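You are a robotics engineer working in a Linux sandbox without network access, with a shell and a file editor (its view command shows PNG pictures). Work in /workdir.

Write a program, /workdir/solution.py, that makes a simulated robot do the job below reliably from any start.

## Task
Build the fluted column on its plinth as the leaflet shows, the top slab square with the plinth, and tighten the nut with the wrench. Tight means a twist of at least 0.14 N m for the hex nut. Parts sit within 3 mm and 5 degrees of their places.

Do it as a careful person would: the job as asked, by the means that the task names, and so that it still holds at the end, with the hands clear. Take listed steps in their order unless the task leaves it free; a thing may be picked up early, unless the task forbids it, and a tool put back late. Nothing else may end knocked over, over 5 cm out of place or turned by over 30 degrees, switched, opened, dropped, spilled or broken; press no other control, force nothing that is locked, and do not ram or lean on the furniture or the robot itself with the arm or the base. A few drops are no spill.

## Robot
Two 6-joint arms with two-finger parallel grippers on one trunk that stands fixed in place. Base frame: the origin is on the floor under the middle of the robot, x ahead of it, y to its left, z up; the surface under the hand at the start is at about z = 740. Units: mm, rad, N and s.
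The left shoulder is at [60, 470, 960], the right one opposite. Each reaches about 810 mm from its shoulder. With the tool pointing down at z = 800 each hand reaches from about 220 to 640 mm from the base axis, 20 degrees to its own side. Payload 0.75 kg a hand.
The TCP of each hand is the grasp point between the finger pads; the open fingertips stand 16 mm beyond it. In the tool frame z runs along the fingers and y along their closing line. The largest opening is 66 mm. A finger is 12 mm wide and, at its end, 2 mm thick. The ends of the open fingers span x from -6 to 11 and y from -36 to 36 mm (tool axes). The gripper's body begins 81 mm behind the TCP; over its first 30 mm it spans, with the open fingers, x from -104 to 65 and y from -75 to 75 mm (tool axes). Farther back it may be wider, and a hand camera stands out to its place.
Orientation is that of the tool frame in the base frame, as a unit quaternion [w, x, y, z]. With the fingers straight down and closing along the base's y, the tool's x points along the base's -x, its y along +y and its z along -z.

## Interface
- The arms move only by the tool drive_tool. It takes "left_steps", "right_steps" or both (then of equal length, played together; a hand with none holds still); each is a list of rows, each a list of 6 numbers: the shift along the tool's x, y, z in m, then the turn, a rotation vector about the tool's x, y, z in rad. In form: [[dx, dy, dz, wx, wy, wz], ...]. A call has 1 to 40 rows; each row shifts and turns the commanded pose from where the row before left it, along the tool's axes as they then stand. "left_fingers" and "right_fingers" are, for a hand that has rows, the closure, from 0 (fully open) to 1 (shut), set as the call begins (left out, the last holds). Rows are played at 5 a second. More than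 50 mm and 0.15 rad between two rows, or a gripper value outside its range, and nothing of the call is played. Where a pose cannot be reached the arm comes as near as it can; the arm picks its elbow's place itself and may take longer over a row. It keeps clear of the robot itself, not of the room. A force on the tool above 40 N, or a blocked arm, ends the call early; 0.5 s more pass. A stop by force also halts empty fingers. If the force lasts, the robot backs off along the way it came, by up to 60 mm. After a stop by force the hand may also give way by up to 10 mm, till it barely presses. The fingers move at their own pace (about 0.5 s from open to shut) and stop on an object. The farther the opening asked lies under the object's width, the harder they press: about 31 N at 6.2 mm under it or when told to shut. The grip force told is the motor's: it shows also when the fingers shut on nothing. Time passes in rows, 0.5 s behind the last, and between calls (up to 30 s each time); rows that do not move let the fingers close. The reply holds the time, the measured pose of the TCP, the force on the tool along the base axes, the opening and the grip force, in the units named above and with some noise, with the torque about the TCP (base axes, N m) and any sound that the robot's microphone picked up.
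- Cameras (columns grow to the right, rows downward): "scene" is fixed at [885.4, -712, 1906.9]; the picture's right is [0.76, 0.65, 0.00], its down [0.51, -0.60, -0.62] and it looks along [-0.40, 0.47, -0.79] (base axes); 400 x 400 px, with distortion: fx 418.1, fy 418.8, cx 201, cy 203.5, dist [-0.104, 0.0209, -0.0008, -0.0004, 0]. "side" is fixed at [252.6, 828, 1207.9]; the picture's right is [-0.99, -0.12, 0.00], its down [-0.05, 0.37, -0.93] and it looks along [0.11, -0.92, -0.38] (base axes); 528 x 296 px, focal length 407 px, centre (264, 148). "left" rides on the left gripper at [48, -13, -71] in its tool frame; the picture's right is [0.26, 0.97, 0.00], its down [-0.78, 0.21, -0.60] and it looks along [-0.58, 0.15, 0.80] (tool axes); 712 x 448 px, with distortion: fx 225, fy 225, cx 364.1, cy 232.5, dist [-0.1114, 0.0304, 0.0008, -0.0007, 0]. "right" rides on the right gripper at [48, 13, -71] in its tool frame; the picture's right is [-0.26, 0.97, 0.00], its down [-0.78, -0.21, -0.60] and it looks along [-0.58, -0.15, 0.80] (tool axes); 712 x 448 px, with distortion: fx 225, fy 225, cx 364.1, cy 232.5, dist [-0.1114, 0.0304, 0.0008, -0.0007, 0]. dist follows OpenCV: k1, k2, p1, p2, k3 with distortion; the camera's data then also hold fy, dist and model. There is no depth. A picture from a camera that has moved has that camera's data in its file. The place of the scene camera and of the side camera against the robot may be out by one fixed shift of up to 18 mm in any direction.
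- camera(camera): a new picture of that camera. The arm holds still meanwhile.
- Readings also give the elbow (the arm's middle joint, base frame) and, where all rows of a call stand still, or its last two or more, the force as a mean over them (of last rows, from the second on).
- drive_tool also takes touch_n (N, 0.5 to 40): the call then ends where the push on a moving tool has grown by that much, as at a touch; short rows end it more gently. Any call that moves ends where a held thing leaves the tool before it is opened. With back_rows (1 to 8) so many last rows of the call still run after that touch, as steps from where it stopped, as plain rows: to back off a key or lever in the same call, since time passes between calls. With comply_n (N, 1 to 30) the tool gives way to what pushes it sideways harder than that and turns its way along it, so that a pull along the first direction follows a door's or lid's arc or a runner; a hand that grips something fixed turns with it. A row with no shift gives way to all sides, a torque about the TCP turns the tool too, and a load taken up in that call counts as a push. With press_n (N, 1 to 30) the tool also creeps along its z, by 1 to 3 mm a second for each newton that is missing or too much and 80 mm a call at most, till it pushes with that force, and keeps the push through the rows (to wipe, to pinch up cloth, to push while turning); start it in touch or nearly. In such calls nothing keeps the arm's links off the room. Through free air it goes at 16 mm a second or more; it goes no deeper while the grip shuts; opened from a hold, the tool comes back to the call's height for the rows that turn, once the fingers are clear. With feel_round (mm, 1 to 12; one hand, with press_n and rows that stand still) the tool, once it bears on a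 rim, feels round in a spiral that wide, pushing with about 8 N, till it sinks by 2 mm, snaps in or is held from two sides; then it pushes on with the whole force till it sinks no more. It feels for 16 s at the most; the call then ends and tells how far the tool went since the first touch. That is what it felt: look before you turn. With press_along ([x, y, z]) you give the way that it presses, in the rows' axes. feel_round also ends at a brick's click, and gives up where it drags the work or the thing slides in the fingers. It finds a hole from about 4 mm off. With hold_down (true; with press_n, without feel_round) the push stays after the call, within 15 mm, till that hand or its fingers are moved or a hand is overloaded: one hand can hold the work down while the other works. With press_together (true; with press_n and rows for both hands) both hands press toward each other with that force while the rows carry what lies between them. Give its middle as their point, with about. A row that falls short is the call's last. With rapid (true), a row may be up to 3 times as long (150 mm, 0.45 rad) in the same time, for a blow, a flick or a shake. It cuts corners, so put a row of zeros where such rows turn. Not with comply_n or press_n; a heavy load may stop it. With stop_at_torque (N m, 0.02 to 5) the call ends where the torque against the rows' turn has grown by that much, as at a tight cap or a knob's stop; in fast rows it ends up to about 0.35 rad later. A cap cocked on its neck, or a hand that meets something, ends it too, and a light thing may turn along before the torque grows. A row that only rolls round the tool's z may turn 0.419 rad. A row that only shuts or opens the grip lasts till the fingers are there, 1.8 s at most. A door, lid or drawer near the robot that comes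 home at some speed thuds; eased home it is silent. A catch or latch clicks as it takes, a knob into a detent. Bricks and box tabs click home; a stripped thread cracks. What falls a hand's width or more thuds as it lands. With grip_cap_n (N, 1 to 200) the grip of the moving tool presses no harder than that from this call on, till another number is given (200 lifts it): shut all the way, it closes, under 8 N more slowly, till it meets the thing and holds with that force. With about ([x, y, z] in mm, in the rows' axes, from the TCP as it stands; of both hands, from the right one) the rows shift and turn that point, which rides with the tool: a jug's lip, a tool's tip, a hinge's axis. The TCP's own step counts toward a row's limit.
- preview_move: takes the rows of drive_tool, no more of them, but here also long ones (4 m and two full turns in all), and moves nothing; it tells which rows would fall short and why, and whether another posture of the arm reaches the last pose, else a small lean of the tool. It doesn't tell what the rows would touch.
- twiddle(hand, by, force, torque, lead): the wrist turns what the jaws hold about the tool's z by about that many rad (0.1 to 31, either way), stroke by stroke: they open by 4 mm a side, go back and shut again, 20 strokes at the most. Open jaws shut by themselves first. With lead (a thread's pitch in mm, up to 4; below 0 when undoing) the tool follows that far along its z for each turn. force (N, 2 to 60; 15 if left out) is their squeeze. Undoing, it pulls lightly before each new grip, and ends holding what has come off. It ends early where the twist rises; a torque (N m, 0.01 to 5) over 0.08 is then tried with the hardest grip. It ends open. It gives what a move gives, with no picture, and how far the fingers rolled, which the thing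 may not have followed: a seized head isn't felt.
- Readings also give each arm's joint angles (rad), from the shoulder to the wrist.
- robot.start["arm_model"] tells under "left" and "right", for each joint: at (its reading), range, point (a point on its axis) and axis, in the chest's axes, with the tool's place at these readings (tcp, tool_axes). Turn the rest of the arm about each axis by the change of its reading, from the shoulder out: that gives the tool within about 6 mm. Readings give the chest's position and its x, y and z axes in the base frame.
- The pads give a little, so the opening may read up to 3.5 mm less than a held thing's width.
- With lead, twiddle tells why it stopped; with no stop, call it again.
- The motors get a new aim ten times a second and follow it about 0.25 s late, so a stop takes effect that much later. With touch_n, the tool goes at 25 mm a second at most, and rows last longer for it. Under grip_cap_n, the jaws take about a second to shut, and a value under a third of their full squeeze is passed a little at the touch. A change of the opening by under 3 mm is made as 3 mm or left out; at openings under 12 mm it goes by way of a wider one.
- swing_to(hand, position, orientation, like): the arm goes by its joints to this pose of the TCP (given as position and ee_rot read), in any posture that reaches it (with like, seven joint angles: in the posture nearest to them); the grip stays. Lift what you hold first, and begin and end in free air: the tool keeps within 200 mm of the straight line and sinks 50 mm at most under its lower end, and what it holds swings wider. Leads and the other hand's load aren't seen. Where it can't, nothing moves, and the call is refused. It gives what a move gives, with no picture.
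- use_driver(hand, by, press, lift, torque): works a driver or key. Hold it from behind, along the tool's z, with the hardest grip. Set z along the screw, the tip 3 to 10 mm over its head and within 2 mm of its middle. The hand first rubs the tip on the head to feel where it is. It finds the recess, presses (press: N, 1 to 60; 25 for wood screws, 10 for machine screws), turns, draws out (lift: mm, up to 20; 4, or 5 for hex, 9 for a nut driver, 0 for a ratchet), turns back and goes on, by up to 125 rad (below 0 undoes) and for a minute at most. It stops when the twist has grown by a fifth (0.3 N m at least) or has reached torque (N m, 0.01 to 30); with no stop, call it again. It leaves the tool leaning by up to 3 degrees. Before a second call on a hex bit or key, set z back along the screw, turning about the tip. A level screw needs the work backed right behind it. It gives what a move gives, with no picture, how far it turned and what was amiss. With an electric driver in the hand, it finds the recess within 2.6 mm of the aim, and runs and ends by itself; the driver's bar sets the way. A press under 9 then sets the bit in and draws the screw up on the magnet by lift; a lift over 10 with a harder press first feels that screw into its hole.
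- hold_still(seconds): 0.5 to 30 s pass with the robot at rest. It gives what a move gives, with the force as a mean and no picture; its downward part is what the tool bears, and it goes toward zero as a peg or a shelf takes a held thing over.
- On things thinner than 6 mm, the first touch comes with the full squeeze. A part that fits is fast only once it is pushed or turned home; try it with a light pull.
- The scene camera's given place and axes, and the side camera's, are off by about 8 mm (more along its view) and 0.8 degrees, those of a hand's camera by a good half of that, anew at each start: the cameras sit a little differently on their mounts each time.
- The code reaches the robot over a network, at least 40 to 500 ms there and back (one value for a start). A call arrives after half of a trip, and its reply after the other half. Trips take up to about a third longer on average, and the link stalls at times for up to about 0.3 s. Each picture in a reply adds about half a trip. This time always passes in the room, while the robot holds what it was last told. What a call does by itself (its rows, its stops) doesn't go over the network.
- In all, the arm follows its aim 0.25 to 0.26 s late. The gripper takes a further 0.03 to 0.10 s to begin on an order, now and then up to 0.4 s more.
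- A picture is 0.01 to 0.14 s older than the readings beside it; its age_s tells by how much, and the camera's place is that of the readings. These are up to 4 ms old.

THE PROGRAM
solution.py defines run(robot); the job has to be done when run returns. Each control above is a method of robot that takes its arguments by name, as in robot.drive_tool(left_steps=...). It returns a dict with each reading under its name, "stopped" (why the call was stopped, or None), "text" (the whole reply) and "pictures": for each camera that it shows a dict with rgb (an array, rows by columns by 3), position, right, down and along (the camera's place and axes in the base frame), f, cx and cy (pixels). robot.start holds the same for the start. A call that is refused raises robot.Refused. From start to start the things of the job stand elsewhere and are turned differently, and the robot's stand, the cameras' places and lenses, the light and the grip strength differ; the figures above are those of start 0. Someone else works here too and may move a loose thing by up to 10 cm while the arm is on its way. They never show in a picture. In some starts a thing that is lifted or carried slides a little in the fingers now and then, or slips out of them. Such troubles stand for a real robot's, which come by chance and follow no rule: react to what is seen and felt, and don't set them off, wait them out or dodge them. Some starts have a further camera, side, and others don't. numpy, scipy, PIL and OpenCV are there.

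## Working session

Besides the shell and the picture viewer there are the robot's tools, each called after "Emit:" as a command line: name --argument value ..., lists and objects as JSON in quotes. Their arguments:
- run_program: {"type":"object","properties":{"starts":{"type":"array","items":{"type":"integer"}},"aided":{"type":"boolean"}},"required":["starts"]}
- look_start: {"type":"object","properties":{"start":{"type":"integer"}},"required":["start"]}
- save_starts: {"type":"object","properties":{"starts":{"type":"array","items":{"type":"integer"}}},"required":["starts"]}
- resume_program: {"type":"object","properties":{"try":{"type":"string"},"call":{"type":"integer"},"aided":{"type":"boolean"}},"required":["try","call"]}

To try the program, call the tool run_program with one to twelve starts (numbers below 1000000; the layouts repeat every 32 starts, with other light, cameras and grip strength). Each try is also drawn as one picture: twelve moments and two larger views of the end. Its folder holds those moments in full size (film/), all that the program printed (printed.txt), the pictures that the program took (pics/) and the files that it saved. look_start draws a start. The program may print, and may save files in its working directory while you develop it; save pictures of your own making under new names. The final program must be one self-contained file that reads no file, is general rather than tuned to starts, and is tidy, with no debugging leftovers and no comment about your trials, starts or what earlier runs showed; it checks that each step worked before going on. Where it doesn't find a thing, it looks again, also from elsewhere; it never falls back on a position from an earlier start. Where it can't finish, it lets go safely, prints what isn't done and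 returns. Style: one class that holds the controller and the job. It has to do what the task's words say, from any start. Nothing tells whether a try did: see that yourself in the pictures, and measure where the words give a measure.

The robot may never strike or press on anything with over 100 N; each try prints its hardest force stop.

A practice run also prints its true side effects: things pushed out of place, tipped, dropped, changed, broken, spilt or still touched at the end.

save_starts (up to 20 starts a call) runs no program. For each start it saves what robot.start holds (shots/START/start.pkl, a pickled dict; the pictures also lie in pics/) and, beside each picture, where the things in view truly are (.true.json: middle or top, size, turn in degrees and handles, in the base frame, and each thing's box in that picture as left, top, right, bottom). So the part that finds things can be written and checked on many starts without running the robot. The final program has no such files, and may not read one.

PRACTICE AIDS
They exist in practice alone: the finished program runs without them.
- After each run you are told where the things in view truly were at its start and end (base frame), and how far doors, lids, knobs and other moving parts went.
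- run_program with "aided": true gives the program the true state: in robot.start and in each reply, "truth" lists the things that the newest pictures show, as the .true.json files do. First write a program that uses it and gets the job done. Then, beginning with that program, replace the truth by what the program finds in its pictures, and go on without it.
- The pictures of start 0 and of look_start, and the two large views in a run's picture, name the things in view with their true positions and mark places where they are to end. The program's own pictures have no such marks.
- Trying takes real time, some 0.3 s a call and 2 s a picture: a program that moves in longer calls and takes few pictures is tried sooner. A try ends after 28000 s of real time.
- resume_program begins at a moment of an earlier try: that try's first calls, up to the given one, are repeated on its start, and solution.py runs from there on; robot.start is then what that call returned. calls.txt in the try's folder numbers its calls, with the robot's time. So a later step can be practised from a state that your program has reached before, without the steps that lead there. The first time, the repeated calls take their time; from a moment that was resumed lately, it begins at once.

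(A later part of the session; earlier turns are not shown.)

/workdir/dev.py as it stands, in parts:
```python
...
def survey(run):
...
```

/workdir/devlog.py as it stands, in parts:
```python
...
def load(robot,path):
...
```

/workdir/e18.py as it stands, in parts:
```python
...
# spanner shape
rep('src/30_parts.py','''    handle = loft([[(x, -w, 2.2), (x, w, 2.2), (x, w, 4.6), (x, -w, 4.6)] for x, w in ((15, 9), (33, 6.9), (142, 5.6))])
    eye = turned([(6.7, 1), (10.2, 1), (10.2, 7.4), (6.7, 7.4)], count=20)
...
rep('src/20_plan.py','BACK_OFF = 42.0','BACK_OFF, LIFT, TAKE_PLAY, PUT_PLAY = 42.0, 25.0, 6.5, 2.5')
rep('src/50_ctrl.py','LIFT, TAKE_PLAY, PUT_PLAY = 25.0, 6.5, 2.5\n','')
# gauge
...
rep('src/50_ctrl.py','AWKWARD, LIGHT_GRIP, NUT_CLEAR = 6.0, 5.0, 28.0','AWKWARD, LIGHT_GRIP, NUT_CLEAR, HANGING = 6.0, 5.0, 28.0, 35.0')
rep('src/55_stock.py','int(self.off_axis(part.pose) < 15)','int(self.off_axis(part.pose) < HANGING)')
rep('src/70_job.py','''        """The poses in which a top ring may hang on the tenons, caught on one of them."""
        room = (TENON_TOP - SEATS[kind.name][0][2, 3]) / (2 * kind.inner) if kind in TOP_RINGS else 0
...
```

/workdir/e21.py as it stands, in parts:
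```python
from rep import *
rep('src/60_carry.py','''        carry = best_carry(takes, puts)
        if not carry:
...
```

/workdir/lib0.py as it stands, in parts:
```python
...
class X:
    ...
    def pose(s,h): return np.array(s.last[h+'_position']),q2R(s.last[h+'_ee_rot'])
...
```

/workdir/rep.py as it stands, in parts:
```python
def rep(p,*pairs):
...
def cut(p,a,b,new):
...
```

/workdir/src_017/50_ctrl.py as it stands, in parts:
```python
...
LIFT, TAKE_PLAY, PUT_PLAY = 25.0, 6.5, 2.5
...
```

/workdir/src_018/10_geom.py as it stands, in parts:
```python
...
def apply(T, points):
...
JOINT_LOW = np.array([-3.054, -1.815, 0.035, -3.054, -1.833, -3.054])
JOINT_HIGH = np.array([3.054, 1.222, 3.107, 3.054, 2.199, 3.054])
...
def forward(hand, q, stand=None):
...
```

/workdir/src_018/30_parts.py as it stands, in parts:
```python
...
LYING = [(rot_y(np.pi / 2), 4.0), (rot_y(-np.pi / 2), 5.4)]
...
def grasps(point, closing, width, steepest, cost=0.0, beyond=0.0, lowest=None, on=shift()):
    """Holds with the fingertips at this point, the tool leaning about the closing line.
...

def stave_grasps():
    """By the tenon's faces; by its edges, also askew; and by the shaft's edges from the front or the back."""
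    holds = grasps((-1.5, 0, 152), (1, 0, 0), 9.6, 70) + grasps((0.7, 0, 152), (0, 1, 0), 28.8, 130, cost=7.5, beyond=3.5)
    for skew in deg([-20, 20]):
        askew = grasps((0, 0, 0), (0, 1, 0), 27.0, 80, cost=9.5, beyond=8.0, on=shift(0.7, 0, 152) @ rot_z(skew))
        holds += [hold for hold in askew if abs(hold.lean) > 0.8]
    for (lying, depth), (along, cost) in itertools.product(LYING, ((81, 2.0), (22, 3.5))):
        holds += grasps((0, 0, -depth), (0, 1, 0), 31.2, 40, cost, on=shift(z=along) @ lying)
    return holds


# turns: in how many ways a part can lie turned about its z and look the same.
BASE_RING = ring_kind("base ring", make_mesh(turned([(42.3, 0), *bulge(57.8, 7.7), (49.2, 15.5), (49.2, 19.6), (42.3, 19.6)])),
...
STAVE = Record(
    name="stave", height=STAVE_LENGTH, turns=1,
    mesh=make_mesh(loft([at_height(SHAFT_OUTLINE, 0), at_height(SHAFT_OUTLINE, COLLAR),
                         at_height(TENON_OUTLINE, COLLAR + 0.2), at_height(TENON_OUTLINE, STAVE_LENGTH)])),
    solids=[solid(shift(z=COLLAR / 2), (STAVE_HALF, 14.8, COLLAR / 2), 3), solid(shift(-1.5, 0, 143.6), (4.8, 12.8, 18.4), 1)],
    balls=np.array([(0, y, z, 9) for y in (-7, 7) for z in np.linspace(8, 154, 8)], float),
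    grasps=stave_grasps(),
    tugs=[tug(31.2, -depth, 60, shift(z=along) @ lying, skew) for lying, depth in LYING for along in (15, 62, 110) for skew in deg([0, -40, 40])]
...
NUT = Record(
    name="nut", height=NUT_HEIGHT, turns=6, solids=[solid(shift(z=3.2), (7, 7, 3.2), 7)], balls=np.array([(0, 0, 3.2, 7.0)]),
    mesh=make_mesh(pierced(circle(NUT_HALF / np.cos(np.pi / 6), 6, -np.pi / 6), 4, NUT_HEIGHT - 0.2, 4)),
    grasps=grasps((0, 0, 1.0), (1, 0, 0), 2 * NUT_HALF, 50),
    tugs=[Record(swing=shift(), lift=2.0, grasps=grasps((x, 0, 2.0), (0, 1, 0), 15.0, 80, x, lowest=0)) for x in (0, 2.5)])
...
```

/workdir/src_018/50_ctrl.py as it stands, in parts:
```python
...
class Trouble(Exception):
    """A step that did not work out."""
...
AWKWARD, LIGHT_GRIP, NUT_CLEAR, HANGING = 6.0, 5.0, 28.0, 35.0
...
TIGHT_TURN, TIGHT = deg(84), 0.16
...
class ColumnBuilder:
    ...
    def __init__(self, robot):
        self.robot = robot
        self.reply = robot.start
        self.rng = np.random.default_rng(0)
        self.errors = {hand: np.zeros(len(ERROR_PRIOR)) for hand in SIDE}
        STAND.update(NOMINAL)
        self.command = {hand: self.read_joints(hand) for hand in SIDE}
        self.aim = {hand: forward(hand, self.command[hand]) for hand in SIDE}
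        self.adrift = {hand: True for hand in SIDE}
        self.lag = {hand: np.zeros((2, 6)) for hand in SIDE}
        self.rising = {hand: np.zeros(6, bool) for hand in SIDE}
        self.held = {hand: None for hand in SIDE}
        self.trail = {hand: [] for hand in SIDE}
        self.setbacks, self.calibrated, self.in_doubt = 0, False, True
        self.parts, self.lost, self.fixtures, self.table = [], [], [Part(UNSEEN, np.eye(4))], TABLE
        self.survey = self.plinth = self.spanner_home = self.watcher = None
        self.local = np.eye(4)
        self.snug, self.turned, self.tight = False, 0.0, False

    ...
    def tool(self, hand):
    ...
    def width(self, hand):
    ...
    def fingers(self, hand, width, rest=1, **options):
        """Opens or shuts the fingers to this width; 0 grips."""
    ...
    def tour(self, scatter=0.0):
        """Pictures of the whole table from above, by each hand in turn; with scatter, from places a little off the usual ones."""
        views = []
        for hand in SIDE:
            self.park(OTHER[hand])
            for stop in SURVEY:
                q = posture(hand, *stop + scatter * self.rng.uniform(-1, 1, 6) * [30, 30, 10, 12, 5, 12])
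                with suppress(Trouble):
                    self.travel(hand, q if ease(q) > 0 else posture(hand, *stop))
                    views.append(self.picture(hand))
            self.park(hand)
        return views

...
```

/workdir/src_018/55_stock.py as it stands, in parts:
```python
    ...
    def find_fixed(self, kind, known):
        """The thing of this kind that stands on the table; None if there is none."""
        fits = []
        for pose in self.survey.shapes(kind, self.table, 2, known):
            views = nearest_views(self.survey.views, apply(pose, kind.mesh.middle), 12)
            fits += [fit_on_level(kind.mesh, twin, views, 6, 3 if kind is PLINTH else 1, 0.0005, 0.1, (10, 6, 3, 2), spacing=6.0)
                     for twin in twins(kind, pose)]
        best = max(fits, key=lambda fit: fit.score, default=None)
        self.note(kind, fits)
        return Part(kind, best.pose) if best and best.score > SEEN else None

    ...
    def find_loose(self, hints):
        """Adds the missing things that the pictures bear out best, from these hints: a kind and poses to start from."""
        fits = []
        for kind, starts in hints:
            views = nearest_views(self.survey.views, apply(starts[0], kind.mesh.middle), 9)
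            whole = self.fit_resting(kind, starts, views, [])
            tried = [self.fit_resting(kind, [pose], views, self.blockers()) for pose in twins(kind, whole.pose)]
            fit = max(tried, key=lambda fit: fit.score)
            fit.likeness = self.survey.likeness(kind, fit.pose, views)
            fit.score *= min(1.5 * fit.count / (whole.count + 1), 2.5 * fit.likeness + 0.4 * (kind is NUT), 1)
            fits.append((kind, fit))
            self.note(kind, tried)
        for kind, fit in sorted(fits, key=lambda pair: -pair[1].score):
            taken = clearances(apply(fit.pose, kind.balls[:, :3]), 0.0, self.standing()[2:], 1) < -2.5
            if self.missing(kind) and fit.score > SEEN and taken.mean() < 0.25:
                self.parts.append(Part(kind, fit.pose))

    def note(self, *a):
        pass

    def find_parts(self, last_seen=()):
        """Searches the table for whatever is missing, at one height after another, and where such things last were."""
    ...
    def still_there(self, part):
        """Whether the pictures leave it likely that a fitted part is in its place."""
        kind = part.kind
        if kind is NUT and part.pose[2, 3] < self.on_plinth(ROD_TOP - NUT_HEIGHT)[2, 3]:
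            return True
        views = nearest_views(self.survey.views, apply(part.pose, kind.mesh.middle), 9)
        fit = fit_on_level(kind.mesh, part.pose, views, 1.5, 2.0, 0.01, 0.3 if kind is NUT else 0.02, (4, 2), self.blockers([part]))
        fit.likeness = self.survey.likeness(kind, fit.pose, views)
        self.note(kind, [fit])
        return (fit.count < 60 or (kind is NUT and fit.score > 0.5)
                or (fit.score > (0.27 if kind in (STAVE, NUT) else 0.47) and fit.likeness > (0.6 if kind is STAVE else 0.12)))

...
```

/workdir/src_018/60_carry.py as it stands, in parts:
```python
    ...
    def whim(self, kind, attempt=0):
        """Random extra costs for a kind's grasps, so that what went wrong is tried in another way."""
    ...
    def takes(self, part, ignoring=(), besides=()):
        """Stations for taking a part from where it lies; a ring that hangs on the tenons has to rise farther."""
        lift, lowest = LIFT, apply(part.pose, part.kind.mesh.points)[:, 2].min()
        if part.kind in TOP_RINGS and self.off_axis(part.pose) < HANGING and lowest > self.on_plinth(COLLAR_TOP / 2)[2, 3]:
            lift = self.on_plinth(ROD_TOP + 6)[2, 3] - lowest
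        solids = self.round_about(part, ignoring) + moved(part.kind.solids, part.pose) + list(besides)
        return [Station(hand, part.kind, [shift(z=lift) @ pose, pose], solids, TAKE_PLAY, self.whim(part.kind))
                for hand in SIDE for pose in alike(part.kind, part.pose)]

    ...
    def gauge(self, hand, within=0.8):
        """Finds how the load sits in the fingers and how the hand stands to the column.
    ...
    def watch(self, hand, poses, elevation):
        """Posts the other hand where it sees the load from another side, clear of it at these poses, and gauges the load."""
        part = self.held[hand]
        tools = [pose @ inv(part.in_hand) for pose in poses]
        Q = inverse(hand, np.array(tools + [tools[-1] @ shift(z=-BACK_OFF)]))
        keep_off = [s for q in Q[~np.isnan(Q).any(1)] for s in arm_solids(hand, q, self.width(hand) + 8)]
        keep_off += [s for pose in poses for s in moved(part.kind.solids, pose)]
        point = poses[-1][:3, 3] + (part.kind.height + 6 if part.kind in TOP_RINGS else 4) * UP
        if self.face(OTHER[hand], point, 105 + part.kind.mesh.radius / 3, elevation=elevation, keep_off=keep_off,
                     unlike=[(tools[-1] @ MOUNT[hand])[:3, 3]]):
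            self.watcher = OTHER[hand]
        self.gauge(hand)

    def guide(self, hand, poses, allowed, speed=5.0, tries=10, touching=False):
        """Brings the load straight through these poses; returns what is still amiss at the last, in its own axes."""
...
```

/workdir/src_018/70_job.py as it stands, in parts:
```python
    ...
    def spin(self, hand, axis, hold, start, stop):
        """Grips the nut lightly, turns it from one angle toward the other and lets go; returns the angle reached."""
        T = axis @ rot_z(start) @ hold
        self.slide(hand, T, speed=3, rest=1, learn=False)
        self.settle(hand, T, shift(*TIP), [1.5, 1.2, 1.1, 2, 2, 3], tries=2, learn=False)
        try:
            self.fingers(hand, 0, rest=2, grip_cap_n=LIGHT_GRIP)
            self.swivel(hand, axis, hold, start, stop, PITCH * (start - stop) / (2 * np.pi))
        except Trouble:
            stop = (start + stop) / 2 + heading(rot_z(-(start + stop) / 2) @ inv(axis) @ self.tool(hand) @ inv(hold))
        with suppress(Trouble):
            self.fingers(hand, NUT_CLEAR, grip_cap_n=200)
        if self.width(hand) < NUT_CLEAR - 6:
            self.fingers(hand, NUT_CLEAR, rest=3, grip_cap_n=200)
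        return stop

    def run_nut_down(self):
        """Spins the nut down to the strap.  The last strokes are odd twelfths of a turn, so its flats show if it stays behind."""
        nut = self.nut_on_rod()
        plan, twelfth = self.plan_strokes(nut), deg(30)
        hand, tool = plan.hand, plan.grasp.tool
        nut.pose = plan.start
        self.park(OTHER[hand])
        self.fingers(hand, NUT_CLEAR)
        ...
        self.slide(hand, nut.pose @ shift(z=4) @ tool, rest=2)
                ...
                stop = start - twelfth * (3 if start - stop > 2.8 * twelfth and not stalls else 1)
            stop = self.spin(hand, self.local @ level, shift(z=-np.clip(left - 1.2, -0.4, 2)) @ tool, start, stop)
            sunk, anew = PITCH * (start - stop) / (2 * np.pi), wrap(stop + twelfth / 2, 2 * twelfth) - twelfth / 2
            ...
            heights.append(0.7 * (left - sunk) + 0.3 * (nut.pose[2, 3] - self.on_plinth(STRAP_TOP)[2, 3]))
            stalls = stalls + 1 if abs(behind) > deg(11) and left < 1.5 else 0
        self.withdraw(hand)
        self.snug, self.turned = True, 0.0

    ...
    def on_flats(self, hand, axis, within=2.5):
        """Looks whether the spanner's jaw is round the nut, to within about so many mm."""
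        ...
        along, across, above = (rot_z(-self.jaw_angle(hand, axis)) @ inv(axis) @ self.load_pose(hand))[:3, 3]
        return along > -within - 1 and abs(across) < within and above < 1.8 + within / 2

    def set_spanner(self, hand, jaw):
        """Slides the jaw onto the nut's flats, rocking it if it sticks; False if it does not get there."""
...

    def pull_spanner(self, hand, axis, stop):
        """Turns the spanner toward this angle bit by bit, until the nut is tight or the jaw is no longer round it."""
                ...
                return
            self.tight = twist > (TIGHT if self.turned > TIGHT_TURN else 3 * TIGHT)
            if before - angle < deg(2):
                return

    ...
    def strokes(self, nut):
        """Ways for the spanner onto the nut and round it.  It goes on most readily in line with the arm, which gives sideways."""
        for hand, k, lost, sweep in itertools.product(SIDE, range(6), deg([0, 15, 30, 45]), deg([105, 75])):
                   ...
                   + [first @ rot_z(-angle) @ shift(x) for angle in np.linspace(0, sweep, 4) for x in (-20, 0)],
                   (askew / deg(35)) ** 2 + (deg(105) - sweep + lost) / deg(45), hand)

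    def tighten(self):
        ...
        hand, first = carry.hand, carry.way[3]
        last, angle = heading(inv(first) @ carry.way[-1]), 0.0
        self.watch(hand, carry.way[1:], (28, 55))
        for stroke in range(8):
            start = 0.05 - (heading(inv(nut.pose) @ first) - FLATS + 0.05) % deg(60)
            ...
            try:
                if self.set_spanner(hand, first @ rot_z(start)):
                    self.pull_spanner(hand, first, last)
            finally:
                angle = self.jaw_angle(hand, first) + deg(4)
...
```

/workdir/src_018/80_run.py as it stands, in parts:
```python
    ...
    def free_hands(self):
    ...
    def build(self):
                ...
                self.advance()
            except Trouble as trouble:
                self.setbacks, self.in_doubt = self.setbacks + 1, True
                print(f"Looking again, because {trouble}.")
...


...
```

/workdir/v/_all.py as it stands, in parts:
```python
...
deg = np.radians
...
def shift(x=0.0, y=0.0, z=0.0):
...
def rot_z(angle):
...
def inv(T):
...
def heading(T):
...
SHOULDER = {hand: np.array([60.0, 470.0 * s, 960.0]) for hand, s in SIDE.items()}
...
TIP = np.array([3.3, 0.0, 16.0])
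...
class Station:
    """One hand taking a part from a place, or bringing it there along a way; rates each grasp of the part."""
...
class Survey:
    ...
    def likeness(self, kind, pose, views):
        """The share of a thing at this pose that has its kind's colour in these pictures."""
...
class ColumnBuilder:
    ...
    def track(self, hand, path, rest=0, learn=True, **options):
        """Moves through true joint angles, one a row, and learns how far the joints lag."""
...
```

```bash
cd /workdir && cat > t131.py <<'E'
import glob,re
rows=[]
for f in sorted(glob.glob('runs/01[4-8]_start*/log.txt')):
    L=open(f).read().splitlines();first=True;hand=None
    for i,l in enumerate(L):
        if 'take' in l and 'spanner' in l and 'take_stock' not in l: hand=l.split()[4];first=True
        if 'recount' in l: first=True
        if 'on_flats' in l and first:
            first=False;m=re.search(r'on_flats (\w+) jaw \[(.*?)\] radial(\S+).*? t(\d+) slab',l)
            g=[x for x in L[i-4:i] if ' guide ' in x]
            nxt=[re.search(r'on_flats (\w)',x)[1] for x in L[i+1:i+8] if 'on_flats' in x][:2]
            if m: rows.append((hand,int(m[3]),m[1][0],int(m[4]),f[6:8]+'_'+f.split('start')[1][:3],' '.join(m[2].split()[:3]),[' '.join(re.search(r'off \[(.*?)\]',x)[1].split()[:3]) for x in g],''.join(nxt)))
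for r in sorted(rows): print(*r)
E
python3 t131.py
```

```text
left -34 T 0 18_193 1.2 1.1 0.3 ['0.4 0. 0.4', '-0.3 0.9 0.1'] T
left -33 T 0 18_193 0.8 1. -0.2 ['-0.6 -0.4 0.2', '-0. 0.7 -0.3'] F
left -15 T 0 18_222 -0.9 0.1 0.1 ['1.1 -0.5 0.1', '-0.9 0.3 -0.1'] TT
left -15 T 2 17_171 -1.9 -2.4 2.6 ['-0.6 -0.5 -1.6', '-0.4 -0.4 1.6'] TT
left -11 F 1 18_193 -3.3 3.1 -0.7 ['0.2 0.1 0.5', '-2.1 2.1 -0.1'] TT
left -8 T 0 18_215 -0.4 0.3 0.1 ['0.4 -0.4 0.1', '-1. 0.1 0.5'] TT
left -5 F 0 17_182 1. -3.9 3.8 ['0.5 -0.1 0.9', '0.3 -1.3 0.1'] FF
left -5 F 3 17_182 -3.8 -0.9 4.4 ['0.6 0.2 -0.4', '0.2 0.4 1.2'] FT
left -1 T 0 18_205 -1.7 0.7 0.6 ['0.2 0.1 0.3', '-1.2 0.8 -0.6'] TT
left -1 T 0 18_214 0. 0. 0.7 ['0.4 0.5 0.1', '-0.3 0.4 -0.8'] TT
left 5 T 0 17_189 -1.4 0.4 1.7 ['-0.1 0.3 -0.3', '-0.9 0.6 -0.3'] TT
left 12 T 0 18_218 0.6 1.6 2.5 ['-1.1 0.2 -0.8', '-0.2 1.1 0.6'] TT
left 13 T 0 18_206 -0.8 0.8 -1.1 ['-0.3 -0.3 0.8', '-0.6 0.4 -0.9'] TT
left 14 F 0 17_176 -0.4 -1. 4. ['0.4 -0.3 -0.2', '-0.4 0.1 0.2'] TT
left 18 T 0 18_222 -0.2 1.2 -0.2 ['0.4 -0.4 0.5', '-1.4 0.2 -1.2'] TT
left 19 T 0 17_171 0.9 0.5 0. ['0.9 -0.3 0.3', '-0.4 -0. 0.6'] TT
left 19 T 0 17_172 0.6 0.1 -0.5 ['0.8 0.1 0.', '-0.4 0.1 0.6'] TT
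left 22 T 0 18_217 -0.7 2. -0.3 ['0.8 -0.3 -0.5', '-1.1 0.9 -1.2'] TT
left 24 T 0 18_215 -1. 0.5 0.6 ['0.1 -0.3 0.9', '-0.8 0.6 -0.9'] TT
left 25 T 0 18_215 -0.1 0.5 0.1 ['-0.1 0.1 0.8', '-0.3 0.9 -1.2'] TT
left 25 T 0 18_217 0.9 1.8 -0.7 ['0.1 -0.5 -0.3', '-0.1 -0.1 -0.6'] TT
left 25 T 0 18_218 -1.6 0.6 0.1 ['0.5 -0.2 0.6', '-1.9 -0.2 -0.8'] TT
left 28 T 0 17_169 1.2 1.3 1. ['-0.5 -0.2 -1.5', '-0.2 0.5 0.9'] TT
left 30 T 2 17_169 1.2 1.5 0.4 ['0.1 0.3 -0.2', '-0.7 0.8 0.'] F
left 31 T 0 18_206 0. 0.9 -1. ['-0. -0.2 -0.6', '-0.3 0.5 -1.1'] TT
left 32 T 0 18_205 -0.4 0.5 0.2 ['1.4 -0. -0.4', '-0.7 0.2 -1.2'] TT
left 32 T 0 18_214 0.8 0.8 0.6 ['0.1 0.1 -0.8', '0.2 0.1 -0.7'] TT
left 33 F 4 17_169 0.4 2.1 5. ['0.9 -0.3 0.3', '-0.8 1. 0.5'] FF
left 33 T 0 17_169 1.1 0.8 1.7 ['-0.6 0.1 0.4', '-0.3 0.5 0.7'] TT
left 34 T 0 17_176 0.8 0.5 1.6 ['-0.6 0. 0.7', '-0.2 0.6 1.'] TT
left 34 T 0 17_179 -0.3 0.4 2.1 ['-0.6 0. -0.5', '-0.2 -0.3 1.6'] TT
left 36 T 0 17_179 0. 0.4 -0.5 ['0.2 0.3 -0.9', '-0.8 0.5 -0.1'] TT
left 37 T 0 17_189 -0.6 0.7 -0.7 ['-0.9 -0.2 0.1', '-1.1 -0.2 -1.5'] TT
right -25 T 3 18_219 -1.9 -1.9 3. ['0.4 -0.1 0.1', '-1.6 -0.7 -1.'] T
right -17 F 3 18_219 -0.8 -3.1 3.9 ['1.2 0.3 0.3', '-1.4 -1.7 -0.1'] TT
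right -12 T 0 18_219 -0.2 0.1 -0.4 ['-0.1 -0.2 -0.8', '0.1 0.5 -0.8'] TT
right -7 T 0 18_219 -0.5 0.1 -1.1 ['-0.6 0.5 0.1', '-0.3 0.7 -0.3'] TT
right -6 T 0 18_219 -1.6 0.1 -1.4 ['0.2 -0.4 0.1', '-0.5 0.8 -1.3'] TT
right 13 F 3 18_219 -0.7 -0. 5.8 ['1.1 -0.2 -1.9', '-1.5 -1.2 -0.1'] 
right 13 F 3 18_219 -2.5 1. 4.9 ['0.6 0.3 0.5', '-1. -0.3 0.1'] FF
right 16 F 3 18_219 -2.6 2. 5.5 ['-0.6 -0.4 -0.', '-1.5 0.9 0.1'] FF
right 19 F 0 18_219 0.2 -0.9 5.5 ['1. -0.5 0.', '0.1 -0.3 1.9'] F
right 26 F 3 18_219 -3.2 1.5 6.7 ['1.5 -0.1 -0.3', '-2.3 -0.1 -0.'] FF
right 27 F 3 18_219 -2.9 2.2 3.5 ['-0.6 -0.6 -0.3', '-1.4 1.4 0.7'] FF
right 27 F 4 18_219 1.3 1.7 6. ['-0.4 0.3 -1.3', '-0.2 0.7 -0.1'] 
```

```bash
cd /workdir && cat > e19.py <<'E'
from rep import *
J,C,P,K,R,S='src/70_job.py','src/60_carry.py','src/30_parts.py','src/50_ctrl.py','src/80_run.py','src/55_stock.py'
# spanner
cut(J,'    def set_spanner(','    def pull_spanner(','''    def set_spanner(self, hand, jaw, misses):
        """Slides the jaw onto the nut's flats; False if it does not get there.

        The soft waist trails behind a push that is not in line with the arm, so the jaw starts a little to that side."""
        side = np.sign(np.cross(jaw[:3, 3] - SHOULDER[hand], jaw[:3, 0])[2])
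        aside = 0.5 + side * (0.8, 2.2, -1.0)[misses % 3]
        self.guide(hand, [jaw @ shift(-18, aside)], [1.5, 1.0, 1.2, 1, 0.7, 1], speed=2.5, tries=3)
        self.gauge(hand)
        self.guide(hand, [jaw @ shift(-15.5, aside)], [1.5, 0.5, 0.7, 1, 0.7, 0.8], speed=2.5, tries=6)
        self.guide(hand, [jaw @ shift(-10, aside), jaw @ shift(0.5, 0.3)], [1.2, 1.2, 1.2, 1, 1, 1], speed=2, tries=1, touching=True)
        return self.on_flats(hand, jaw)

''')
rep(J,'above < 1.8 + within / 2','above < 1.5 + within / 2')
rep(J,'''            self.tight = twist > (TIGHT if self.turned > TIGHT_TURN else 3 * TIGHT)
''','''            self.twist = (self.twist + twist) / 2
            self.tight = self.twist > (TIGHT if self.turned > TIGHT_TURN else 3 * TIGHT)
''')
rep(J,'''It goes on most readily in line with the arm, which gives sideways."""''','''It goes on most readily nearly in line with the arm, which gives sideways."""''')
rep(J,'''(askew / deg(35)) ** 2 +''','''((askew - deg(15)) / deg(28)) ** 2 +''')
rep(J,'''        last, angle = heading(inv(first) @ carry.way[-1]), 0.0
''','''        last, angle, misses = heading(inv(first) @ carry.way[-1]), 0.0, 0
''')
rep(J,'for stroke in range(8):','for stroke in range(10):')
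rep(J,'''                if self.set_spanner(hand, first @ rot_z(start)):
                    self.pull_spanner(hand, first, last)
''','''                if self.set_spanner(hand, first @ rot_z(start), misses):
                    self.pull_spanner(hand, first, last)
                else:
                    misses += 1
''')
rep(J,'''            self.gauge(hand)
        raise Trouble("the nut does not come tight")''','''            if misses > 3:
                raise Trouble("the spanner does not go onto the nut")
            self.gauge(hand)
        raise Trouble("the nut does not come tight")''')
rep(K,'self.snug, self.turned, self.tight = False, 0.0, False','self.snug, self.turned, self.twist, self.tight = False, 0.0, 0.0, False')
rep(J,'self.snug, self.turned = True, 0.0','self.snug, self.turned, self.twist = True, 0.0, 0.0')
# fingers on the nut
rep(J,'''lets go; returns the angle reached."""''','''lets go.

        Returns the angle reached, and whether the fingers were on the nut to the end."""''')
rep(J,'''        with suppress(Trouble):
            self.fingers(hand, NUT_CLEAR, grip_cap_n=200)
''','''        gripped = self.width(hand) > 10.5
        with suppress(Trouble):
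            self.fingers(hand, NUT_CLEAR, grip_cap_n=200)
''')
rep(J,'''        return stop

''','''        return stop, gripped

''')
rep(J,'hand, tool = plan.hand, plan.grasp.tool\n','hand, tool = plan.hand, shift(*5.5 * plan.grasp.tool[:2, 2]) @ plan.grasp.tool\n')
rep(J,'stop = self.spin(hand,','stop, gripped = self.spin(hand,')
rep(J,'stalls = stalls + 1 if abs','stalls = stalls + (1 if gripped else 0.5) if abs')
# staves
cut(P,'def stave_grasps():','# turns: in how many','''def tenon_grasps():
    """By the tenon's faces, and by its edges, also askew."""
    holds = grasps((-1.5, 0, 151.5), (1, 0, 0), 9.6, 70, beyond=7.0) + grasps((0.7, 0, 152), (0, 1, 0), 28.8, 130, cost=7.5, beyond=3.5)
    for skew in deg([-20, 20]):
        askew = grasps((0, 0, 0), (0, 1, 0), 27.0, 80, cost=9.5, beyond=8.0, on=shift(0.7, 0, 152) @ rot_z(skew))
        holds += [hold for hold in askew if abs(hold.lean) > 0.8]
    return holds


def shaft_grasps(along, cost, deeper=0.0):
    """By the shaft's edges, from the front or the back."""
    return [hold for lying, depth in LYING for hold in grasps((0, 0, -depth - deeper), (0, 1, 0), 31.2, 40, cost, on=shift(z=along) @ lying)]


# The edges slope, so these holds squeeze a stave out of the fingers unless it lies flat on something.
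SHALLOW = shaft_grasps(81, 2.0) + shaft_grasps(22, 3.5)
''')
rep(P,'grasps=stave_grasps(),','grasps=tenon_grasps() + shaft_grasps(81, 3.0, deeper=7.0) + SHALLOW,')
rep(C,'''        return [Station(hand, part.kind, [shift(z=lift) @ pose, pose], solids, TAKE_PLAY, self.whim(part.kind))
''','''        unsure = np.zeros(len(part.kind.grasps))
        unsure[-len(SHALLOW):] = 8 * (part.kind is STAVE and abs(part.pose[2, 2]) > 0.07)
        return [Station(hand, part.kind, [shift(z=lift) @ pose, pose], solids, TAKE_PLAY, self.whim(part.kind) + unsure)
''')
# tidy
rep(S,'        self.note(kind, fits)\n','')
rep(S,'''            fit.likeness = self.survey.likeness(kind, fit.pose, views)
            fit.score *= min(1.5 * fit.count / (whole.count + 1), 2.5 * fit.likeness + 0.4 * (kind is NUT), 1)
            fits.append((kind, fit))
            self.note(kind, tried)
''','''            likeness = self.survey.likeness(kind, fit.pose, views)
            fit.score *= min(1.5 * fit.count / (whole.count + 1), 2.5 * likeness + 0.4 * (kind is NUT), 1)
            fits.append((kind, fit))
''')
rep(S,'''    def note(self, *a):
        pass

''','')
rep(S,'''        fit.likeness = self.survey.likeness(kind, fit.pose, views)
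        self.note(kind, [fit])
''','''        likeness = self.survey.likeness(kind, fit.pose, views)
''')
rep(S,'and fit.likeness > (0.6','and likeness > (0.6')
rep(R,'''            except Trouble as trouble:
''','''            except Exception as trouble:
''')
rep(R,'''            with suppress(Trouble):
                self.free_hands()''','''            with suppress(Exception):
                self.free_hands()''')
E
python3 e19.py && python3 build.py x17.py 6300 && (time ALL=1 W=520 ./mk.sh "4 6 29 31" "11 18 22 0")
```

```text
2607 lines
4 [558. -64.] BRr-30(5.0) *lB-60(21.9) rA-70(5.3) rA-60(3.5) rA-40(3.5) lA-50(4.9) lA-50(5.6) rA-50(6.6) lA-60(9.3) *rM-20(11.4) rA-30(3.7) | NRr-40(4.4) <193,29,75> FRr-40(4.0) <196,30,88> SLr-40(4.2) <190,30,86> STr-50(3.8) <164,22,121> NUr-30(6.7) <167,34,140> sweep 60 lean -40 SP*r-20(8.8) SPr-30(4.5) <165,29,151> (+32>-22:52) (+41>+5:85) SPr-20(3.2) [The column is built and its nut is tight.] calls 464 t 811 cpu 23
6 [515. -10.] BRr-30(5.0) lA-40(2.9) lA-40(3.4) lA-30(4.5) lA-40(3.8) *rK-60(20.9) rA-60(4.4) *lB-80(19.6) rA-30(3.9) *lM+20(14.3) rA-30(4.6) *lB+40(19.9) rA-30(3.9) | NRr-40(4.6) <173,32,110> ST*r-20(6.2) FRr-40(4.1) <213,43,114> SLr-40(3.4) <184,25,80> STr-50(3.6) <166,29,126> NUr-40(5.8) <167,32,143> sweep 60 lean -40 SPl-30(5.2) <146,48,99> (-2>-32:28) (+31>-32:87) [The column is built and its nut is tight.] calls 490 t 829 cpu 24
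29 [515.  40.] BRr+30(8.0) *rA-70(10.8) rA-40(3.2) lA-30(2.8) lA-30(2.8) lA-30(3.1) lA-30(3.0) lA-50(5.7) lA-50(5.8) rA-50(6.2) | NRr-50(10.3) <158,43,108> FRr-50(10.4) <177,48,102> SLr-50(4.6) <175,43,82> STl-50(6.8) <165,29,128> NUl-30(9.0) <171,19,71> sweep 60 lean -50 SPl-20(4.8) <147,47,110> (-5>-35:27) (+27>-35:88) [The column is built and its nut is tight.] calls 410 t 677 cpu 23
31 [465.  40.] BRr-30(5.0) ST*r+20(4.8) lA-30(2.7) lA-20(2.7) lA-20(2.8) lA+10(3.4) lA-40(4.7) lA-50(4.9) *lM+20(13.4) rA-30(4.6) *lM+20(12.2) rA-30(4.2) | NRr-40(4.3) <179,46,116> FRr-40(3.9) <189,46,122> SLr-40(3.4) <194,36,117> STr+40(3.7) <163,30,178> NUl-20(7.8) <179,28,87> sweep 120 lean -40 SPl-10(4.6) <169,37,83> (-2>-32:28) (+31>-32:88) [The column is built and its nut is tight.] calls 450 t 759 cpu 22
11 [465.  40.] *rM-20(8.5) BRr-30(5.0) lA-30(2.7) lA+20(2.7) lA+20(2.8) rA-30(3.2) lA-40(3.3) lA-20(3.5) *lM-30(12.1) lA-40(4.2) *lM-10(11.9) *lM+20(11.5) rA-40(4.1) | NRr-40(4.4) <173,32,110> FRr-40(3.7) <181,47,137> SLr-40(3.4) <178,33,157> STr-50(18.4) TUG[585. -41. 124.]>[ 551. -124.  124.] STr-40(11.5) TUG[ 551. -124.  124.]>[ 487. -148.   89.] STr-50(3.6) <159,37,157> NUl-20(6.7) <168,36,92> sweep 120 lean -40 SPl-10(4.6) <169,37,83> (-2>-32:28) (+31>-32:88) [The column is built and its nut is tight.] calls 4
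18 [465.  40.] BRr-30(5.1) lA-30(3.3) lA+20(2.7) lA-20(2.8) lA-20(2.9) lA-40(4.7) lA-50(5.1) lA-20(6.7) *lA-70(11.8) rA-30(3.9) | NRr-40(4.3) <178,36,135> FRr-40(3.8) <186,41,121> SLr-40(3.6) <189,41,137> STr-50(3.5) <155,36,158> NUl-30(3.8) <188,19,51> sweep 120 lean -40 SPl-10(4.6) <169,37,83> (-2>-32:28) (+31>-32:88) [The column is built and its nut is tight.] calls 408 t 671 cpu 18
22 [515.  40.] BRl-30(7.2) *lA-20(4.8) ST*l-30(8.0) lA-30(2.7) lA-50(2.7) lA-30(3.1) lA-30(3.6) rA-40(3.6) lA-50(5.1) lA-60(8.2) *lM+40(16.5) rA-40(4.5) | NRr-50(10.2) <173,32,112> FR*r-20(8.6) FRl-40(4.5) <207,34,72> SLr-50(4.6) <178,41,125> STl-30(4.3) <177,31,143> NUl-30(9.3) <170,36,86> sweep 60 lean -50 SPl-20(4.8) <163,53,55> (-5>-35:27) (+27>-35:87) [The column is built and its nut is tight.] calls 465 t 754 cpu 26
0 [414.  -7.] BRr-30(4.8) lB-50(10.5) lA-30(2.8) lA-30(2.8) lA-20(2.8) lA-20(2.8) lA-40(5.7) rA-40(6.0) lA-50(8.2) | NRr-30(3.5) <185,32,144> FRr-30(2.9) <193,37,139> SLr-30(2.8) <189,41,137> STl-50(3.0) <169,39,152> NUr-20(6.5) <171,31,175> sweep 120 lean -40 SPl-10(4.5) <145,46,111> (+5>-40:42) (+23>-25:88) [The column is built and its nut is tight.] calls 399 t 645 cpu 22
real	1m50.029s
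user	3m18.412s
sys	0m0.355s
```

```bash
cd /workdir && for s in 215 217 222 196 210; do echo == $s; grep -n -B4 "Looking again\|Could not" runs/018_start$s/log.txt | cut -c1-190 | sed -E 's/ +/ /g' | head -42; done
```

```text
== 215
40- 176 289s guide z50.0 calls 2 off [-0.3 0.3 0.6 -0.1 0.2 -0.4] F[-6. 6. -2.]
41- 179 293s guide z31.0 calls 3 off [-0. 0.1 -0.4 0.2 0.1 -0.3] F[10. -9. 1.]
42- 186 307s gauge score 0.56 n314 doubt [0.2 0.2 0.1] moved [ 29.1 5.8 0.8 2.3 -10.2 -1.6] local [-1.4 0.2 1.4]
43- 189 311s let_go off [16.6 2.8 4.3 2.3 -6.7 -1.3] TRUE [-50. -2. 105.] r50.0 az-178 yaw 179.0 tilt 11
44:Looking again, because the stave did not stay where it was put.
--
117----- 439 730s cpu 52 next: ['fit the neck ring']
118- 443 736s check neck ring score 0.55 n224 moved [-0.3 0.9 0.4 0. -0. 0. ]
119- 445 738s check neck ring score 0.51 n463 moved [-0.2 -0.6 0.1 0. 0. -0.1]
120- !! call 450 drive_tool stopped in row 5 (right hand): the held thing left the tool; the commanded pose is now the measured one []
121:Looking again, because the right arm was stopped: stopped in row 5 (right hand): the held thing left the tool; the commanded pose is now the measured one.
--
192- 692 1143s guide z205.3 calls 1 off [-1.5 -0.3 4.7 -0.8 0.4 -0.3] F[ 4. -7. 14.]
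193- 694 1143s gauge score 0.68 n67 doubt [0.3 0.4 0.2] moved [ 0.2 0.7 0.4 -1. -0.7 0.7] local [-0.6 1.5 0.7]
194- 695 1149s guide z205.3 calls 1 off [-0. 0.4 1.6 0.1 0.2 0. ] F[ 1. -3. 11.]
195- 697 1149s gauge score 0.68 n74 doubt [0.3 0.3 0.2] moved [-0. -1.7 -1.5 -3. -0.9 1. ] local [0.7 1.6 0.5]
196:Looking again, because the left arm cannot reach that far.
== 217
124- 401 773s guide z183.7 calls 2 off [-0.1 -0.9 0.7 -0.1 -0.2 0.1] F[ 7. 10. -0.]
125- 403 773s gauge score 0.43 n472 doubt [0.1 0.1 0.1] moved [-0. -0.2 -0.2 -0.5 -0. 2.6] local [2.3 0.6 1.2]
126- 407 779s let_go off [ 0.7 0. -0.5 0.4 0.1 0.5] TRUE [ 2. 1. 171.] r2.2 az27 yaw -111.0 tilt 0
127----- 407 779s cpu 44 next: ['fit the top slab']
128:Looking again, because the top slab is not where it was expected.
--
165- 591 1114s guide z205.3 calls 1 off [-0.3 0.3 3.8 0. 0. 0.3] F[ 7. -9. 1.]
166- 593 1114s gauge score 0.84 n48 doubt [0.4 0.5 0.4] moved [-0.1 -0.1 1.3 6.9 4.6 1. ] local [ 0.5 -0.2 1.2]
167- 594 1122s guide z205.3 calls 1 off [-0.3 -1. 3.1 -0.2 -0.1 0.2] F[ 8. -11. 1.]
168- 596 1122s gauge score 0.71 n59 doubt [0.4 0.4 0.3] moved [-0.2 1.4 -2.3 -4.2 1.1 0.1] local [ 0.8 0.4 -0.2]
169:Looking again, because the left arm cannot reach that far.
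== 222
10- 98 207s gauge score 0.51 n387 doubt [0.1 0.1 0.1] moved [-0.2 -0.5 0.5 -0.3 0.6 0.7] local [-0.1 0.2 1. ]
11- 109 225s guide z31.3 calls 11 off [ 2.8 0.5 0.4 0.3 0.6 -1.2] F[6. 0. 6.]
12- 113 232s guide z24.1 calls 4 off [ 6.6 -0.5 1.5 0.2 0.4 -1.1] F[ 3. -4. 3.]
13- 116 237s let_go off [ 7.6 -1.7 3.4 0.3 2.9 -2.3] TRUE [ 6. -4. 37.] r7.2 az-34 yaw 1.0 tilt 3
14:Could not fit the base ring this time.
== 196
61----- 242 390s cpu 26 next: ['fit the stave']
62- 248 402s check stave score 0.64 n143 moved [ 0.6 -0.4 0.5 -0. 0. 1. ]
63- 250 404s check stave score 0.64 n310 moved [ 0.2 -0.8 0.5 -0. 0. -0.2]
64- !! call 254 drive_tool stopped in row 5 (left hand): the held thing left the tool; the commanded pose is now the measured one []
65:Looking again, because the left arm was stopped: stopped in row 5 (left hand): the held thing left the tool; the commanded pose is now the measured one.
--
107- 429 672s guide z38.0 calls 5 off [-1.4 -4.8 9.6 -1.4 0.1 0. ] F[ 9. -11. 13.]
108- 431 672s gauge score 0.65 n115 doubt [0.9 0.5 0.4] moved [ 0.1 -2.4 -0.4 -0.1 0.1 -0.3] local [-0.2 -0.7 0.8]
109- 432 674s guide z53.0 calls 1 off [-2.5 -0.1 -0.2 0.3 0.3 0. ] F[-11. 12. -2.]
110- 434 674s gauge score 0.65 n174 doubt [0.8 0.5 0.4] moved [-1.9 5. 2. 0.2 0.6 1.1] local [-0.7 0.2 1.2]
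111:Looking again, because the stave does not go into its slot.
--
154- 628 1001s guide z38.0 calls 5 off [-0.6 0.4 -3.4 0.4 0.1 0.5] F[-12. -4. 2.]
155- 635 1011s gauge score 0.57 n201 doubt [0.3 0.6 0.3] moved [-0.4 -3. 0.1 -1.3 -0.2 -3.9] local [-1. -1.2 0.2]
156- 638 1016s let_go off [-0.9 -0.1 0.6 0.8 0.6 -1.2] TRUE [ 35. 2. 109.] r35.1 az3 yaw 2.0 tilt 0
157----- 638 1016s cpu 80 next: ['fit the stave']
158:Looking again, because the stave is not where it was expected.
--
167- still_there stave score 0.59 n262 likeness 0.93
168- still_there stave score 0.47 n273 likeness 0.92
169- 712 1146s take_stock 20 views fitted 9 missing ['nut'] | flared[625, -238, 747] top sl[616, -421, 746] neck r[344, -350, 748]/ spanne[377, -11, 760] strap[356, -309, 742] stave[432, -5
170- 716 1174s check stave score 0.35 n194 moved [-0.1 0.4 -0.9 0.6 -0. 0. ]
171:Looking again, because the stave is not where it was expected.
--
180- still_there stave score 0.69 n292 likeness 0.92
181- still_there stave score 0.54 n319 likeness 0.91
182- 787 1285s take_stock 20 views fitted 9 missing [] | flared[625, -238, 746] top sl[617, -421, 745] neck r[344, -350, 747]/ spanne[377, -15, 760] strap[356, -309, 742] stave[432, -53, 74
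183- 787 1285s set_aside ['nut'] False
184:Looking again, because there is no way to carry the nut.
--
192- still_there stave score 0.53 n440 likeness 0.94
193- still_there stave score 0.63 n269 likeness 0.92
194- still_there stave score 0.51 n289 likeness 0.90
195- 853 1400s take_stock 20 views fitted 9 missing ['stave'] | flared[625, -238, 746] top sl[616, -421, 745] neck r[343, -349, 747]/ spanne[377, -12, 759] strap[356, -309, 741] nut[420, -9
196:Looking again, because no stave is to be seen.
--
205- still_there stave score 0.58 n233 likeness 0.90
206- still_there stave score 0.50 n273 likeness 0.88
207- 919 1519s take_stock 20 views fitted 9 missing [] | flared[626, -238, 746] top sl[617, -421, 745] neck r[344, -350, 748]/ spanne[377, -13, 760] strap[356, -309, 741] stave[433, -52, 74
208- 919 1519s set_aside ['nut'] False
209:Looking again, because there is no way to carry the nut.
--
== 210
99- 367 606s check stave score 0.61 n138 moved [ 1.2 3.2 -0.1 -0.1 -0.7 0.7]
100- 369 608s check stave score 0.76 n277 moved [-1.2 -0.8 2.6 -2. 0.3 4.4]
101- 376 618s take stave right w9.6 lean -30 cost 3.8 width 8.3 at [ 365. -195. 743.]
102- !! call 378 drive_tool stopped in row 6 (right hand): the held thing left the tool; the commanded pose is now the measured one []
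103:Looking again, because the right arm was stopped: stopped in row 6 (right hand): the held thing left the tool; the commanded pose is now the measured one.
--
114- 448 736s take_stock 20 views fitted 9 missing [] | top sl[531, -304, 748] neck r[312, -299, 745] flared[511, -141, 749] spanne[289, 87, 761] strap[419, -89, 744] stave[494, -141, 763]
115- 452 758s check stave score 0.73 n304 moved [-3.7 0.4 0.5 0.2 1. -0.4]
116- 454 760s check stave score 0.70 n644 moved [-0.2 0.1 -2.2 -0.1 -0.5 0.4]
117- !! call 459 drive_tool stopped in row 3 (right hand): the held thing left the tool; the commanded pose is now the measured one []
118:Looking again, because the right arm was stopped: stopped in row 3 (right hand): the held thing left the tool; the commanded pose is now the measured one.
--
129- 530 887s take_stock 20 views fitted 9 missing [] | top sl[531, -304, 748] neck r[312, -299, 745] flared[512, -140, 749] spanne[289, 88, 761] strap[419, -89, 743] stave[494, -137, 763]
130- 534 907s check stave score 0.73 n299 moved [-3.8 0.4 0.1 0.2 1. -1.2]
131- 536 909s check stave score 0.72 n642 moved [-0.4 0.1 -2. -0. -0.5 0.2]
132- !! call 539 drive_tool stopped in row 3 (right hand): the held thing left the tool; the commanded pose is now the measured one []
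133:Looking again, because the right arm was stopped: stopped in row 3 (right hand): the held thing left the tool; the commanded pose is now the measured one.
--
143- still_there stave score 0.61 n354 likeness 0.93
144- 610 1031s take_stock 20 views fitted 9 missing [] | neck r[313, -299, 745] top sl[531, -304, 749] flared[512, -140, 749] spanne[289, 87, 761] strap[419, -89, 744] stave[495, -136, 762]
145- 614 1051s check stave score 0.69 n302 moved [-4.4 0.2 0.5 0.1 1.2 -1. ]
146- 616 1053s check stave score 0.70 n654 moved [-0.6 0.1 -2.2 -0. -0.4 0.4]
147:Looking again, because the stave is not between the fingers.
--
158- 692 1176s take_stock 20 views fitted 9 missing [] | neck r[312, -299, 745] top sl[531, -304, 748] flared[511, -140, 749] spanne[289, 88, 760] strap[419, -89, 743] stave[494, -134, 762]
159- 696 1198s check stave score 0.71 n300 moved [-4.3 0.6 0.8 0.3 1.1 -1.1]
160- 698 1200s check stave score 0.67 n646 moved [-1.7 0.3 -1.9 -0. 0.1 0.5]
161- !! call 702 drive_tool stopped in row 3 (right hand): the held thing left the tool; the commanded pose is now the measured one []
162:Looking again, because the right arm was stopped: stopped in row 3 (right hand): the held thing left the tool; the commanded pose is now the measured one.
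--
238- 938 1626s guide z194.8 calls 1 off [-0.9 -0.1 -0. 0.3 0. -0.1] F[12. 11. -2.]
239- 942 1631s let_go off [-1.5 0.3 0.3 0.3 -0.1 -0.3] TRUE [ -1. -2. 195.] r2.2 az-117 yaw 92.0 tilt 0
240----- 942 1631s cpu 131 next: ['fit the nut']
241- 955 1657s inspect_nut score 0.64 n232 tilt 0 z 5.3 TRUE c[ 0.23 -0.88 -0.48] yaw -92.0 tilt 0
242:Looking again, because the nut is not where it was expected.
```

```bash
cd /workdir && cat > t132.py <<'E'
from t74 import *
for run,n0,n1 in (('018_start215',690,704),('018_start217',590,603)):
    T=pickle.load(open(f'runs/{run}/track.pkl','rb'))
    print(run)
    for t in T:
        if n0<=t['n']<=n1: print('  ',t['n'],t['hand'],len(t['commands']),t['opt'],t['held'],'w',t['w'],'q',np.degrees(t['q']).round(0),'tip',apply(forward(t['hand'],t['q']),TIP).round())
print(np.degrees(JOINT_LOW),np.degrees(JOINT_HIGH))
E
python3 t132.py; grep -A12 "cannot reach" runs/018_start215/log.txt | cut -c1-170; grep -n "def inverse" -A42 src/10_geom.py; grep -n "def ease" -A10 src/*.py
```

```text
018_start215
   690 left 1 {} nut w 12.2 q [ 56.  36.  57. -26.  70.  80.] tip [463.  35. 961.]
   691 left 1 {} nut w 12.2 q [ 56.  37.  57. -26.  70.  80.] tip [464.  34. 958.]
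   692 left 6 {} nut w 12.2 q [ 56.  37.  58. -28.  68.  81.] tip [465.  33. 956.]
   695 left 20 {} nut w 12.2 q [ 55.  36.  59. -25.  68.  80.] tip [464.  34. 952.]
   698 left 20 {} nut w 12.2 q [ 38.  54.  25.  27.  96. -60.] tip [463.  35. 951.]
   699 left 0 {'left_fingers': 0.7090909090909091} None w 19.0 q [ 38.  54.  26.  27.  95. -60.] tip [464.  36. 944.]
   701 right 24 {} None w 23.8 q [ 15. -29. 112.   4.  85.   5.] tip [ 293. -394. 1079.]
   703 left 18 {} None w 19.0 q [ 17. -30. 112.  -0.  82.   5.] tip [ 304.  398. 1083.]
   704 left 0 {'left_fingers': 0.0, 'grip_cap_n': 200} None w 66.0 q [ 17. -30. 112.  -0.  82.   5.] tip [ 303.  399. 1083.]
018_start217
   590 left 1 {} nut w 12.0 q [ 56.  43.  45. -28.  82.  65.] tip [467.  41. 958.]
   591 left 6 {} nut w 12.0 q [ 56.  43.  45. -28.  82.  66.] tip [467.  41. 954.]
   594 left 26 {} nut w 12.0 q [ 53.  41.  49. -19.  78.  64.] tip [467.  42. 952.]
   597 left 20 {} nut w 12.0 q [ 38.  53.  28.  26.  95. -71.] tip [465.  41. 949.]
   598 left 0 {'left_fingers': 0.7121212121212122} None w 19.0 q [ 38.  54.  26.  26.  96. -70.] tip [468.  44. 947.]
   600 right 18 {} None w 24.4 q [ 17. -30. 111.  -1.  83.   4.] tip [ 303. -400. 1087.]
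   601 right 0 {'right_fingers': 0.0, 'grip_cap_n': 200} None w 65.5 q [ 17. -30. 111.  -2.  83.   4.] tip [ 303. -401. 1086.]
   603 left 18 {} None w 19.0 q [ 16. -30. 111.  -2.  84.  -3.] tip [ 302.  405. 1083.]
[-174.98 -103.99    2.01 -174.98 -105.02 -174.98] [174.98  70.02 178.02 174.98 125.99 174.98]
Looking again, because the left arm cannot reach that far.
----  699  1156s cpu 79  next: ['fit the nut'] (in doubt)
 704  1167s free_hand left
 705  1168s free_hand right
     still_there strap score 0.61 n523 likeness 0.81
     still_there nut score 0.57 n383 likeness 0.29
 769  1267s take_stock 20 views fitted 15 missing [] | spanne[303, 106, 762]
 769  1267s plan_strokes left lean -40 sweep 120 cost 7.2
 774  1278s spot_nut z7.10 behind 6 T[  0.   1. 208.] y164.0 t0
 782  1296s spot_nut z6.11 behind 13 T[  1.  -1. 208.] y175.0 t0
 788  1312s spot_nut z6.03 behind -1 T[  1.   0. 208.] y41.0 t0
 795  1328s spot_nut z5.42 behind 4 T[  1.   0. 207.] y-79.0 t0
 803  1345s spot_nut z5.01 behind 6 T[  1.   0. 207.] y161.0 t0
158:def inverse(hand, poses):
159-    """Joint angles (elbow up, wrist bent forward) for one tool pose or a stack of them; NaN where too far."""
160-    s, T = SIDE[hand], inv(STAND[hand]) @ np.reshape(poses, (-1, 4, 4))
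161-    x, y, z = (T[:, :3, 3] - HAND * T[:, :3, 2]).T
162-    link, lean = np.hypot(ELBOW_OFFSET, UPPER_ARM), np.arctan2(ELBOW_OFFSET, UPPER_ARM)
163-    cosine = (x * x + y * y + z * z - link ** 2 - FOREARM ** 2) / (2 * link * FOREARM)
164-    bend = np.arccos(np.where(np.abs(cosine) <= 1, cosine, np.nan))
165-    q1, q3 = -s * np.arctan2(y, x), bend + lean
166-    q2 = np.arctan2(np.hypot(x, y), z) - np.arctan2(FOREARM * np.sin(bend), link + FOREARM * cosine) - lean
167-    M = turns(1, -q2 - q3) @ turns(2, s * q1) @ T[:, :3, :3]
168-    Q = np.c_[q1, q2, q3, -s * np.arctan2(M[:, 1, 2], M[:, 0, 2]), np.arccos(np.clip(M[:, 2, 2], -1, 1)),
169-              -s * np.arctan2(M[:, 2, 1], -M[:, 2, 0])]
170-    return Q.reshape(np.shape(poses)[:-2] + (6,))
171-
172-
173-def ease(Q):
174-    """How far (rad) the arm is from its limits, from being stretched or folded up, and from a straight wrist."""
175-    spare = np.minimum(Q - JOINT_LOW, JOINT_HIGH - Q).min(-1) - 0.05
176-    posture = np.minimum(np.minimum(Q[..., 2] - 0.46, MOST_FOLDED - Q[..., 2] + Q[..., 1]), Q[..., 4] - 0.17)
177-    return np.nan_to_num(np.minimum(spare, posture), nan=-1.0)
178-
179-
180-def ease_along(Q):
181-    """The least ease along ways of joint angles (last but one axis); -1 where the wrist would have to jump."""
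182-    jump = np.nan_to_num(np.abs(np.diff(Q, axis=-2))).max((-1, -2), initial=0)
183-    return np.where(jump > 0.9, -1.0, ease(Q).min(-1))
184-
185-
186-# ---------------------------------------------------------------- the hand cameras
187-
188-class View:
189-    """A hand camera's picture, with both arms' motor angles and openings at that time."""
190-
191-    def __init__(self, hand, picture, joints, widths, errors):
192-        self.hand, self.joints, self.widths = hand, joints, widths
193-        self.rgb = np.ascontiguousarray(picture["rgb"][:, :, :3])
194-        self.focal = np.array([picture["f"], picture.get("fy", picture["f"])], float)
195-        self.centre = np.array([picture["cx"], picture["cy"]], float) - 0.5
196-        self.dist = np.array(picture.get("dist", np.zeros(5)), float)
197-        self.adopt(errors)
198-
199-    def adopt(self, errors):
200-        """Works out where the tools and the camera were, and which pixels the own fingers leave clear."""
src/10_geom.py:173:def ease(Q):
src/10_geom.py-174-    """How far (rad) the arm is from its limits, from being stretched or folded up, and from a straight wrist."""
src/10_geom.py-175-    spare = np.minimum(Q - JOINT_LOW, JOINT_HIGH - Q).min(-1) - 0.05
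src/10_geom.py-176-    posture = np.minimum(np.minimum(Q[..., 2] - 0.46, MOST_FOLDED - Q[..., 2] + Q[..., 1]), Q[..., 4] - 0.17)
src/10_geom.py-177-    return np.nan_to_num(np.minimum(spare, posture), nan=-1.0)
src/10_geom.py-178-
src/10_geom.py-179-
src/10_geom.py:180:def ease_along(Q):
src/10_geom.py-181-    """The least ease along ways of joint angles (last but one axis); -1 where the wrist would have to jump."""
src/10_geom.py-182-    jump = np.nan_to_num(np.abs(np.diff(Q, axis=-2))).max((-1, -2), initial=0)
src/10_geom.py-183-    return np.where(jump > 0.9, -1.0, ease(Q).min(-1))
src/10_geom.py-184-
src/10_geom.py-185-
src/10_geom.py-186-# ---------------------------------------------------------------- the hand cameras
src/10_geom.py-187-
src/10_geom.py-188-class View:
src/10_geom.py-189-    """A hand camera's picture, with both arms' motor angles and openings at that time."""
src/10_geom.py-190-
```

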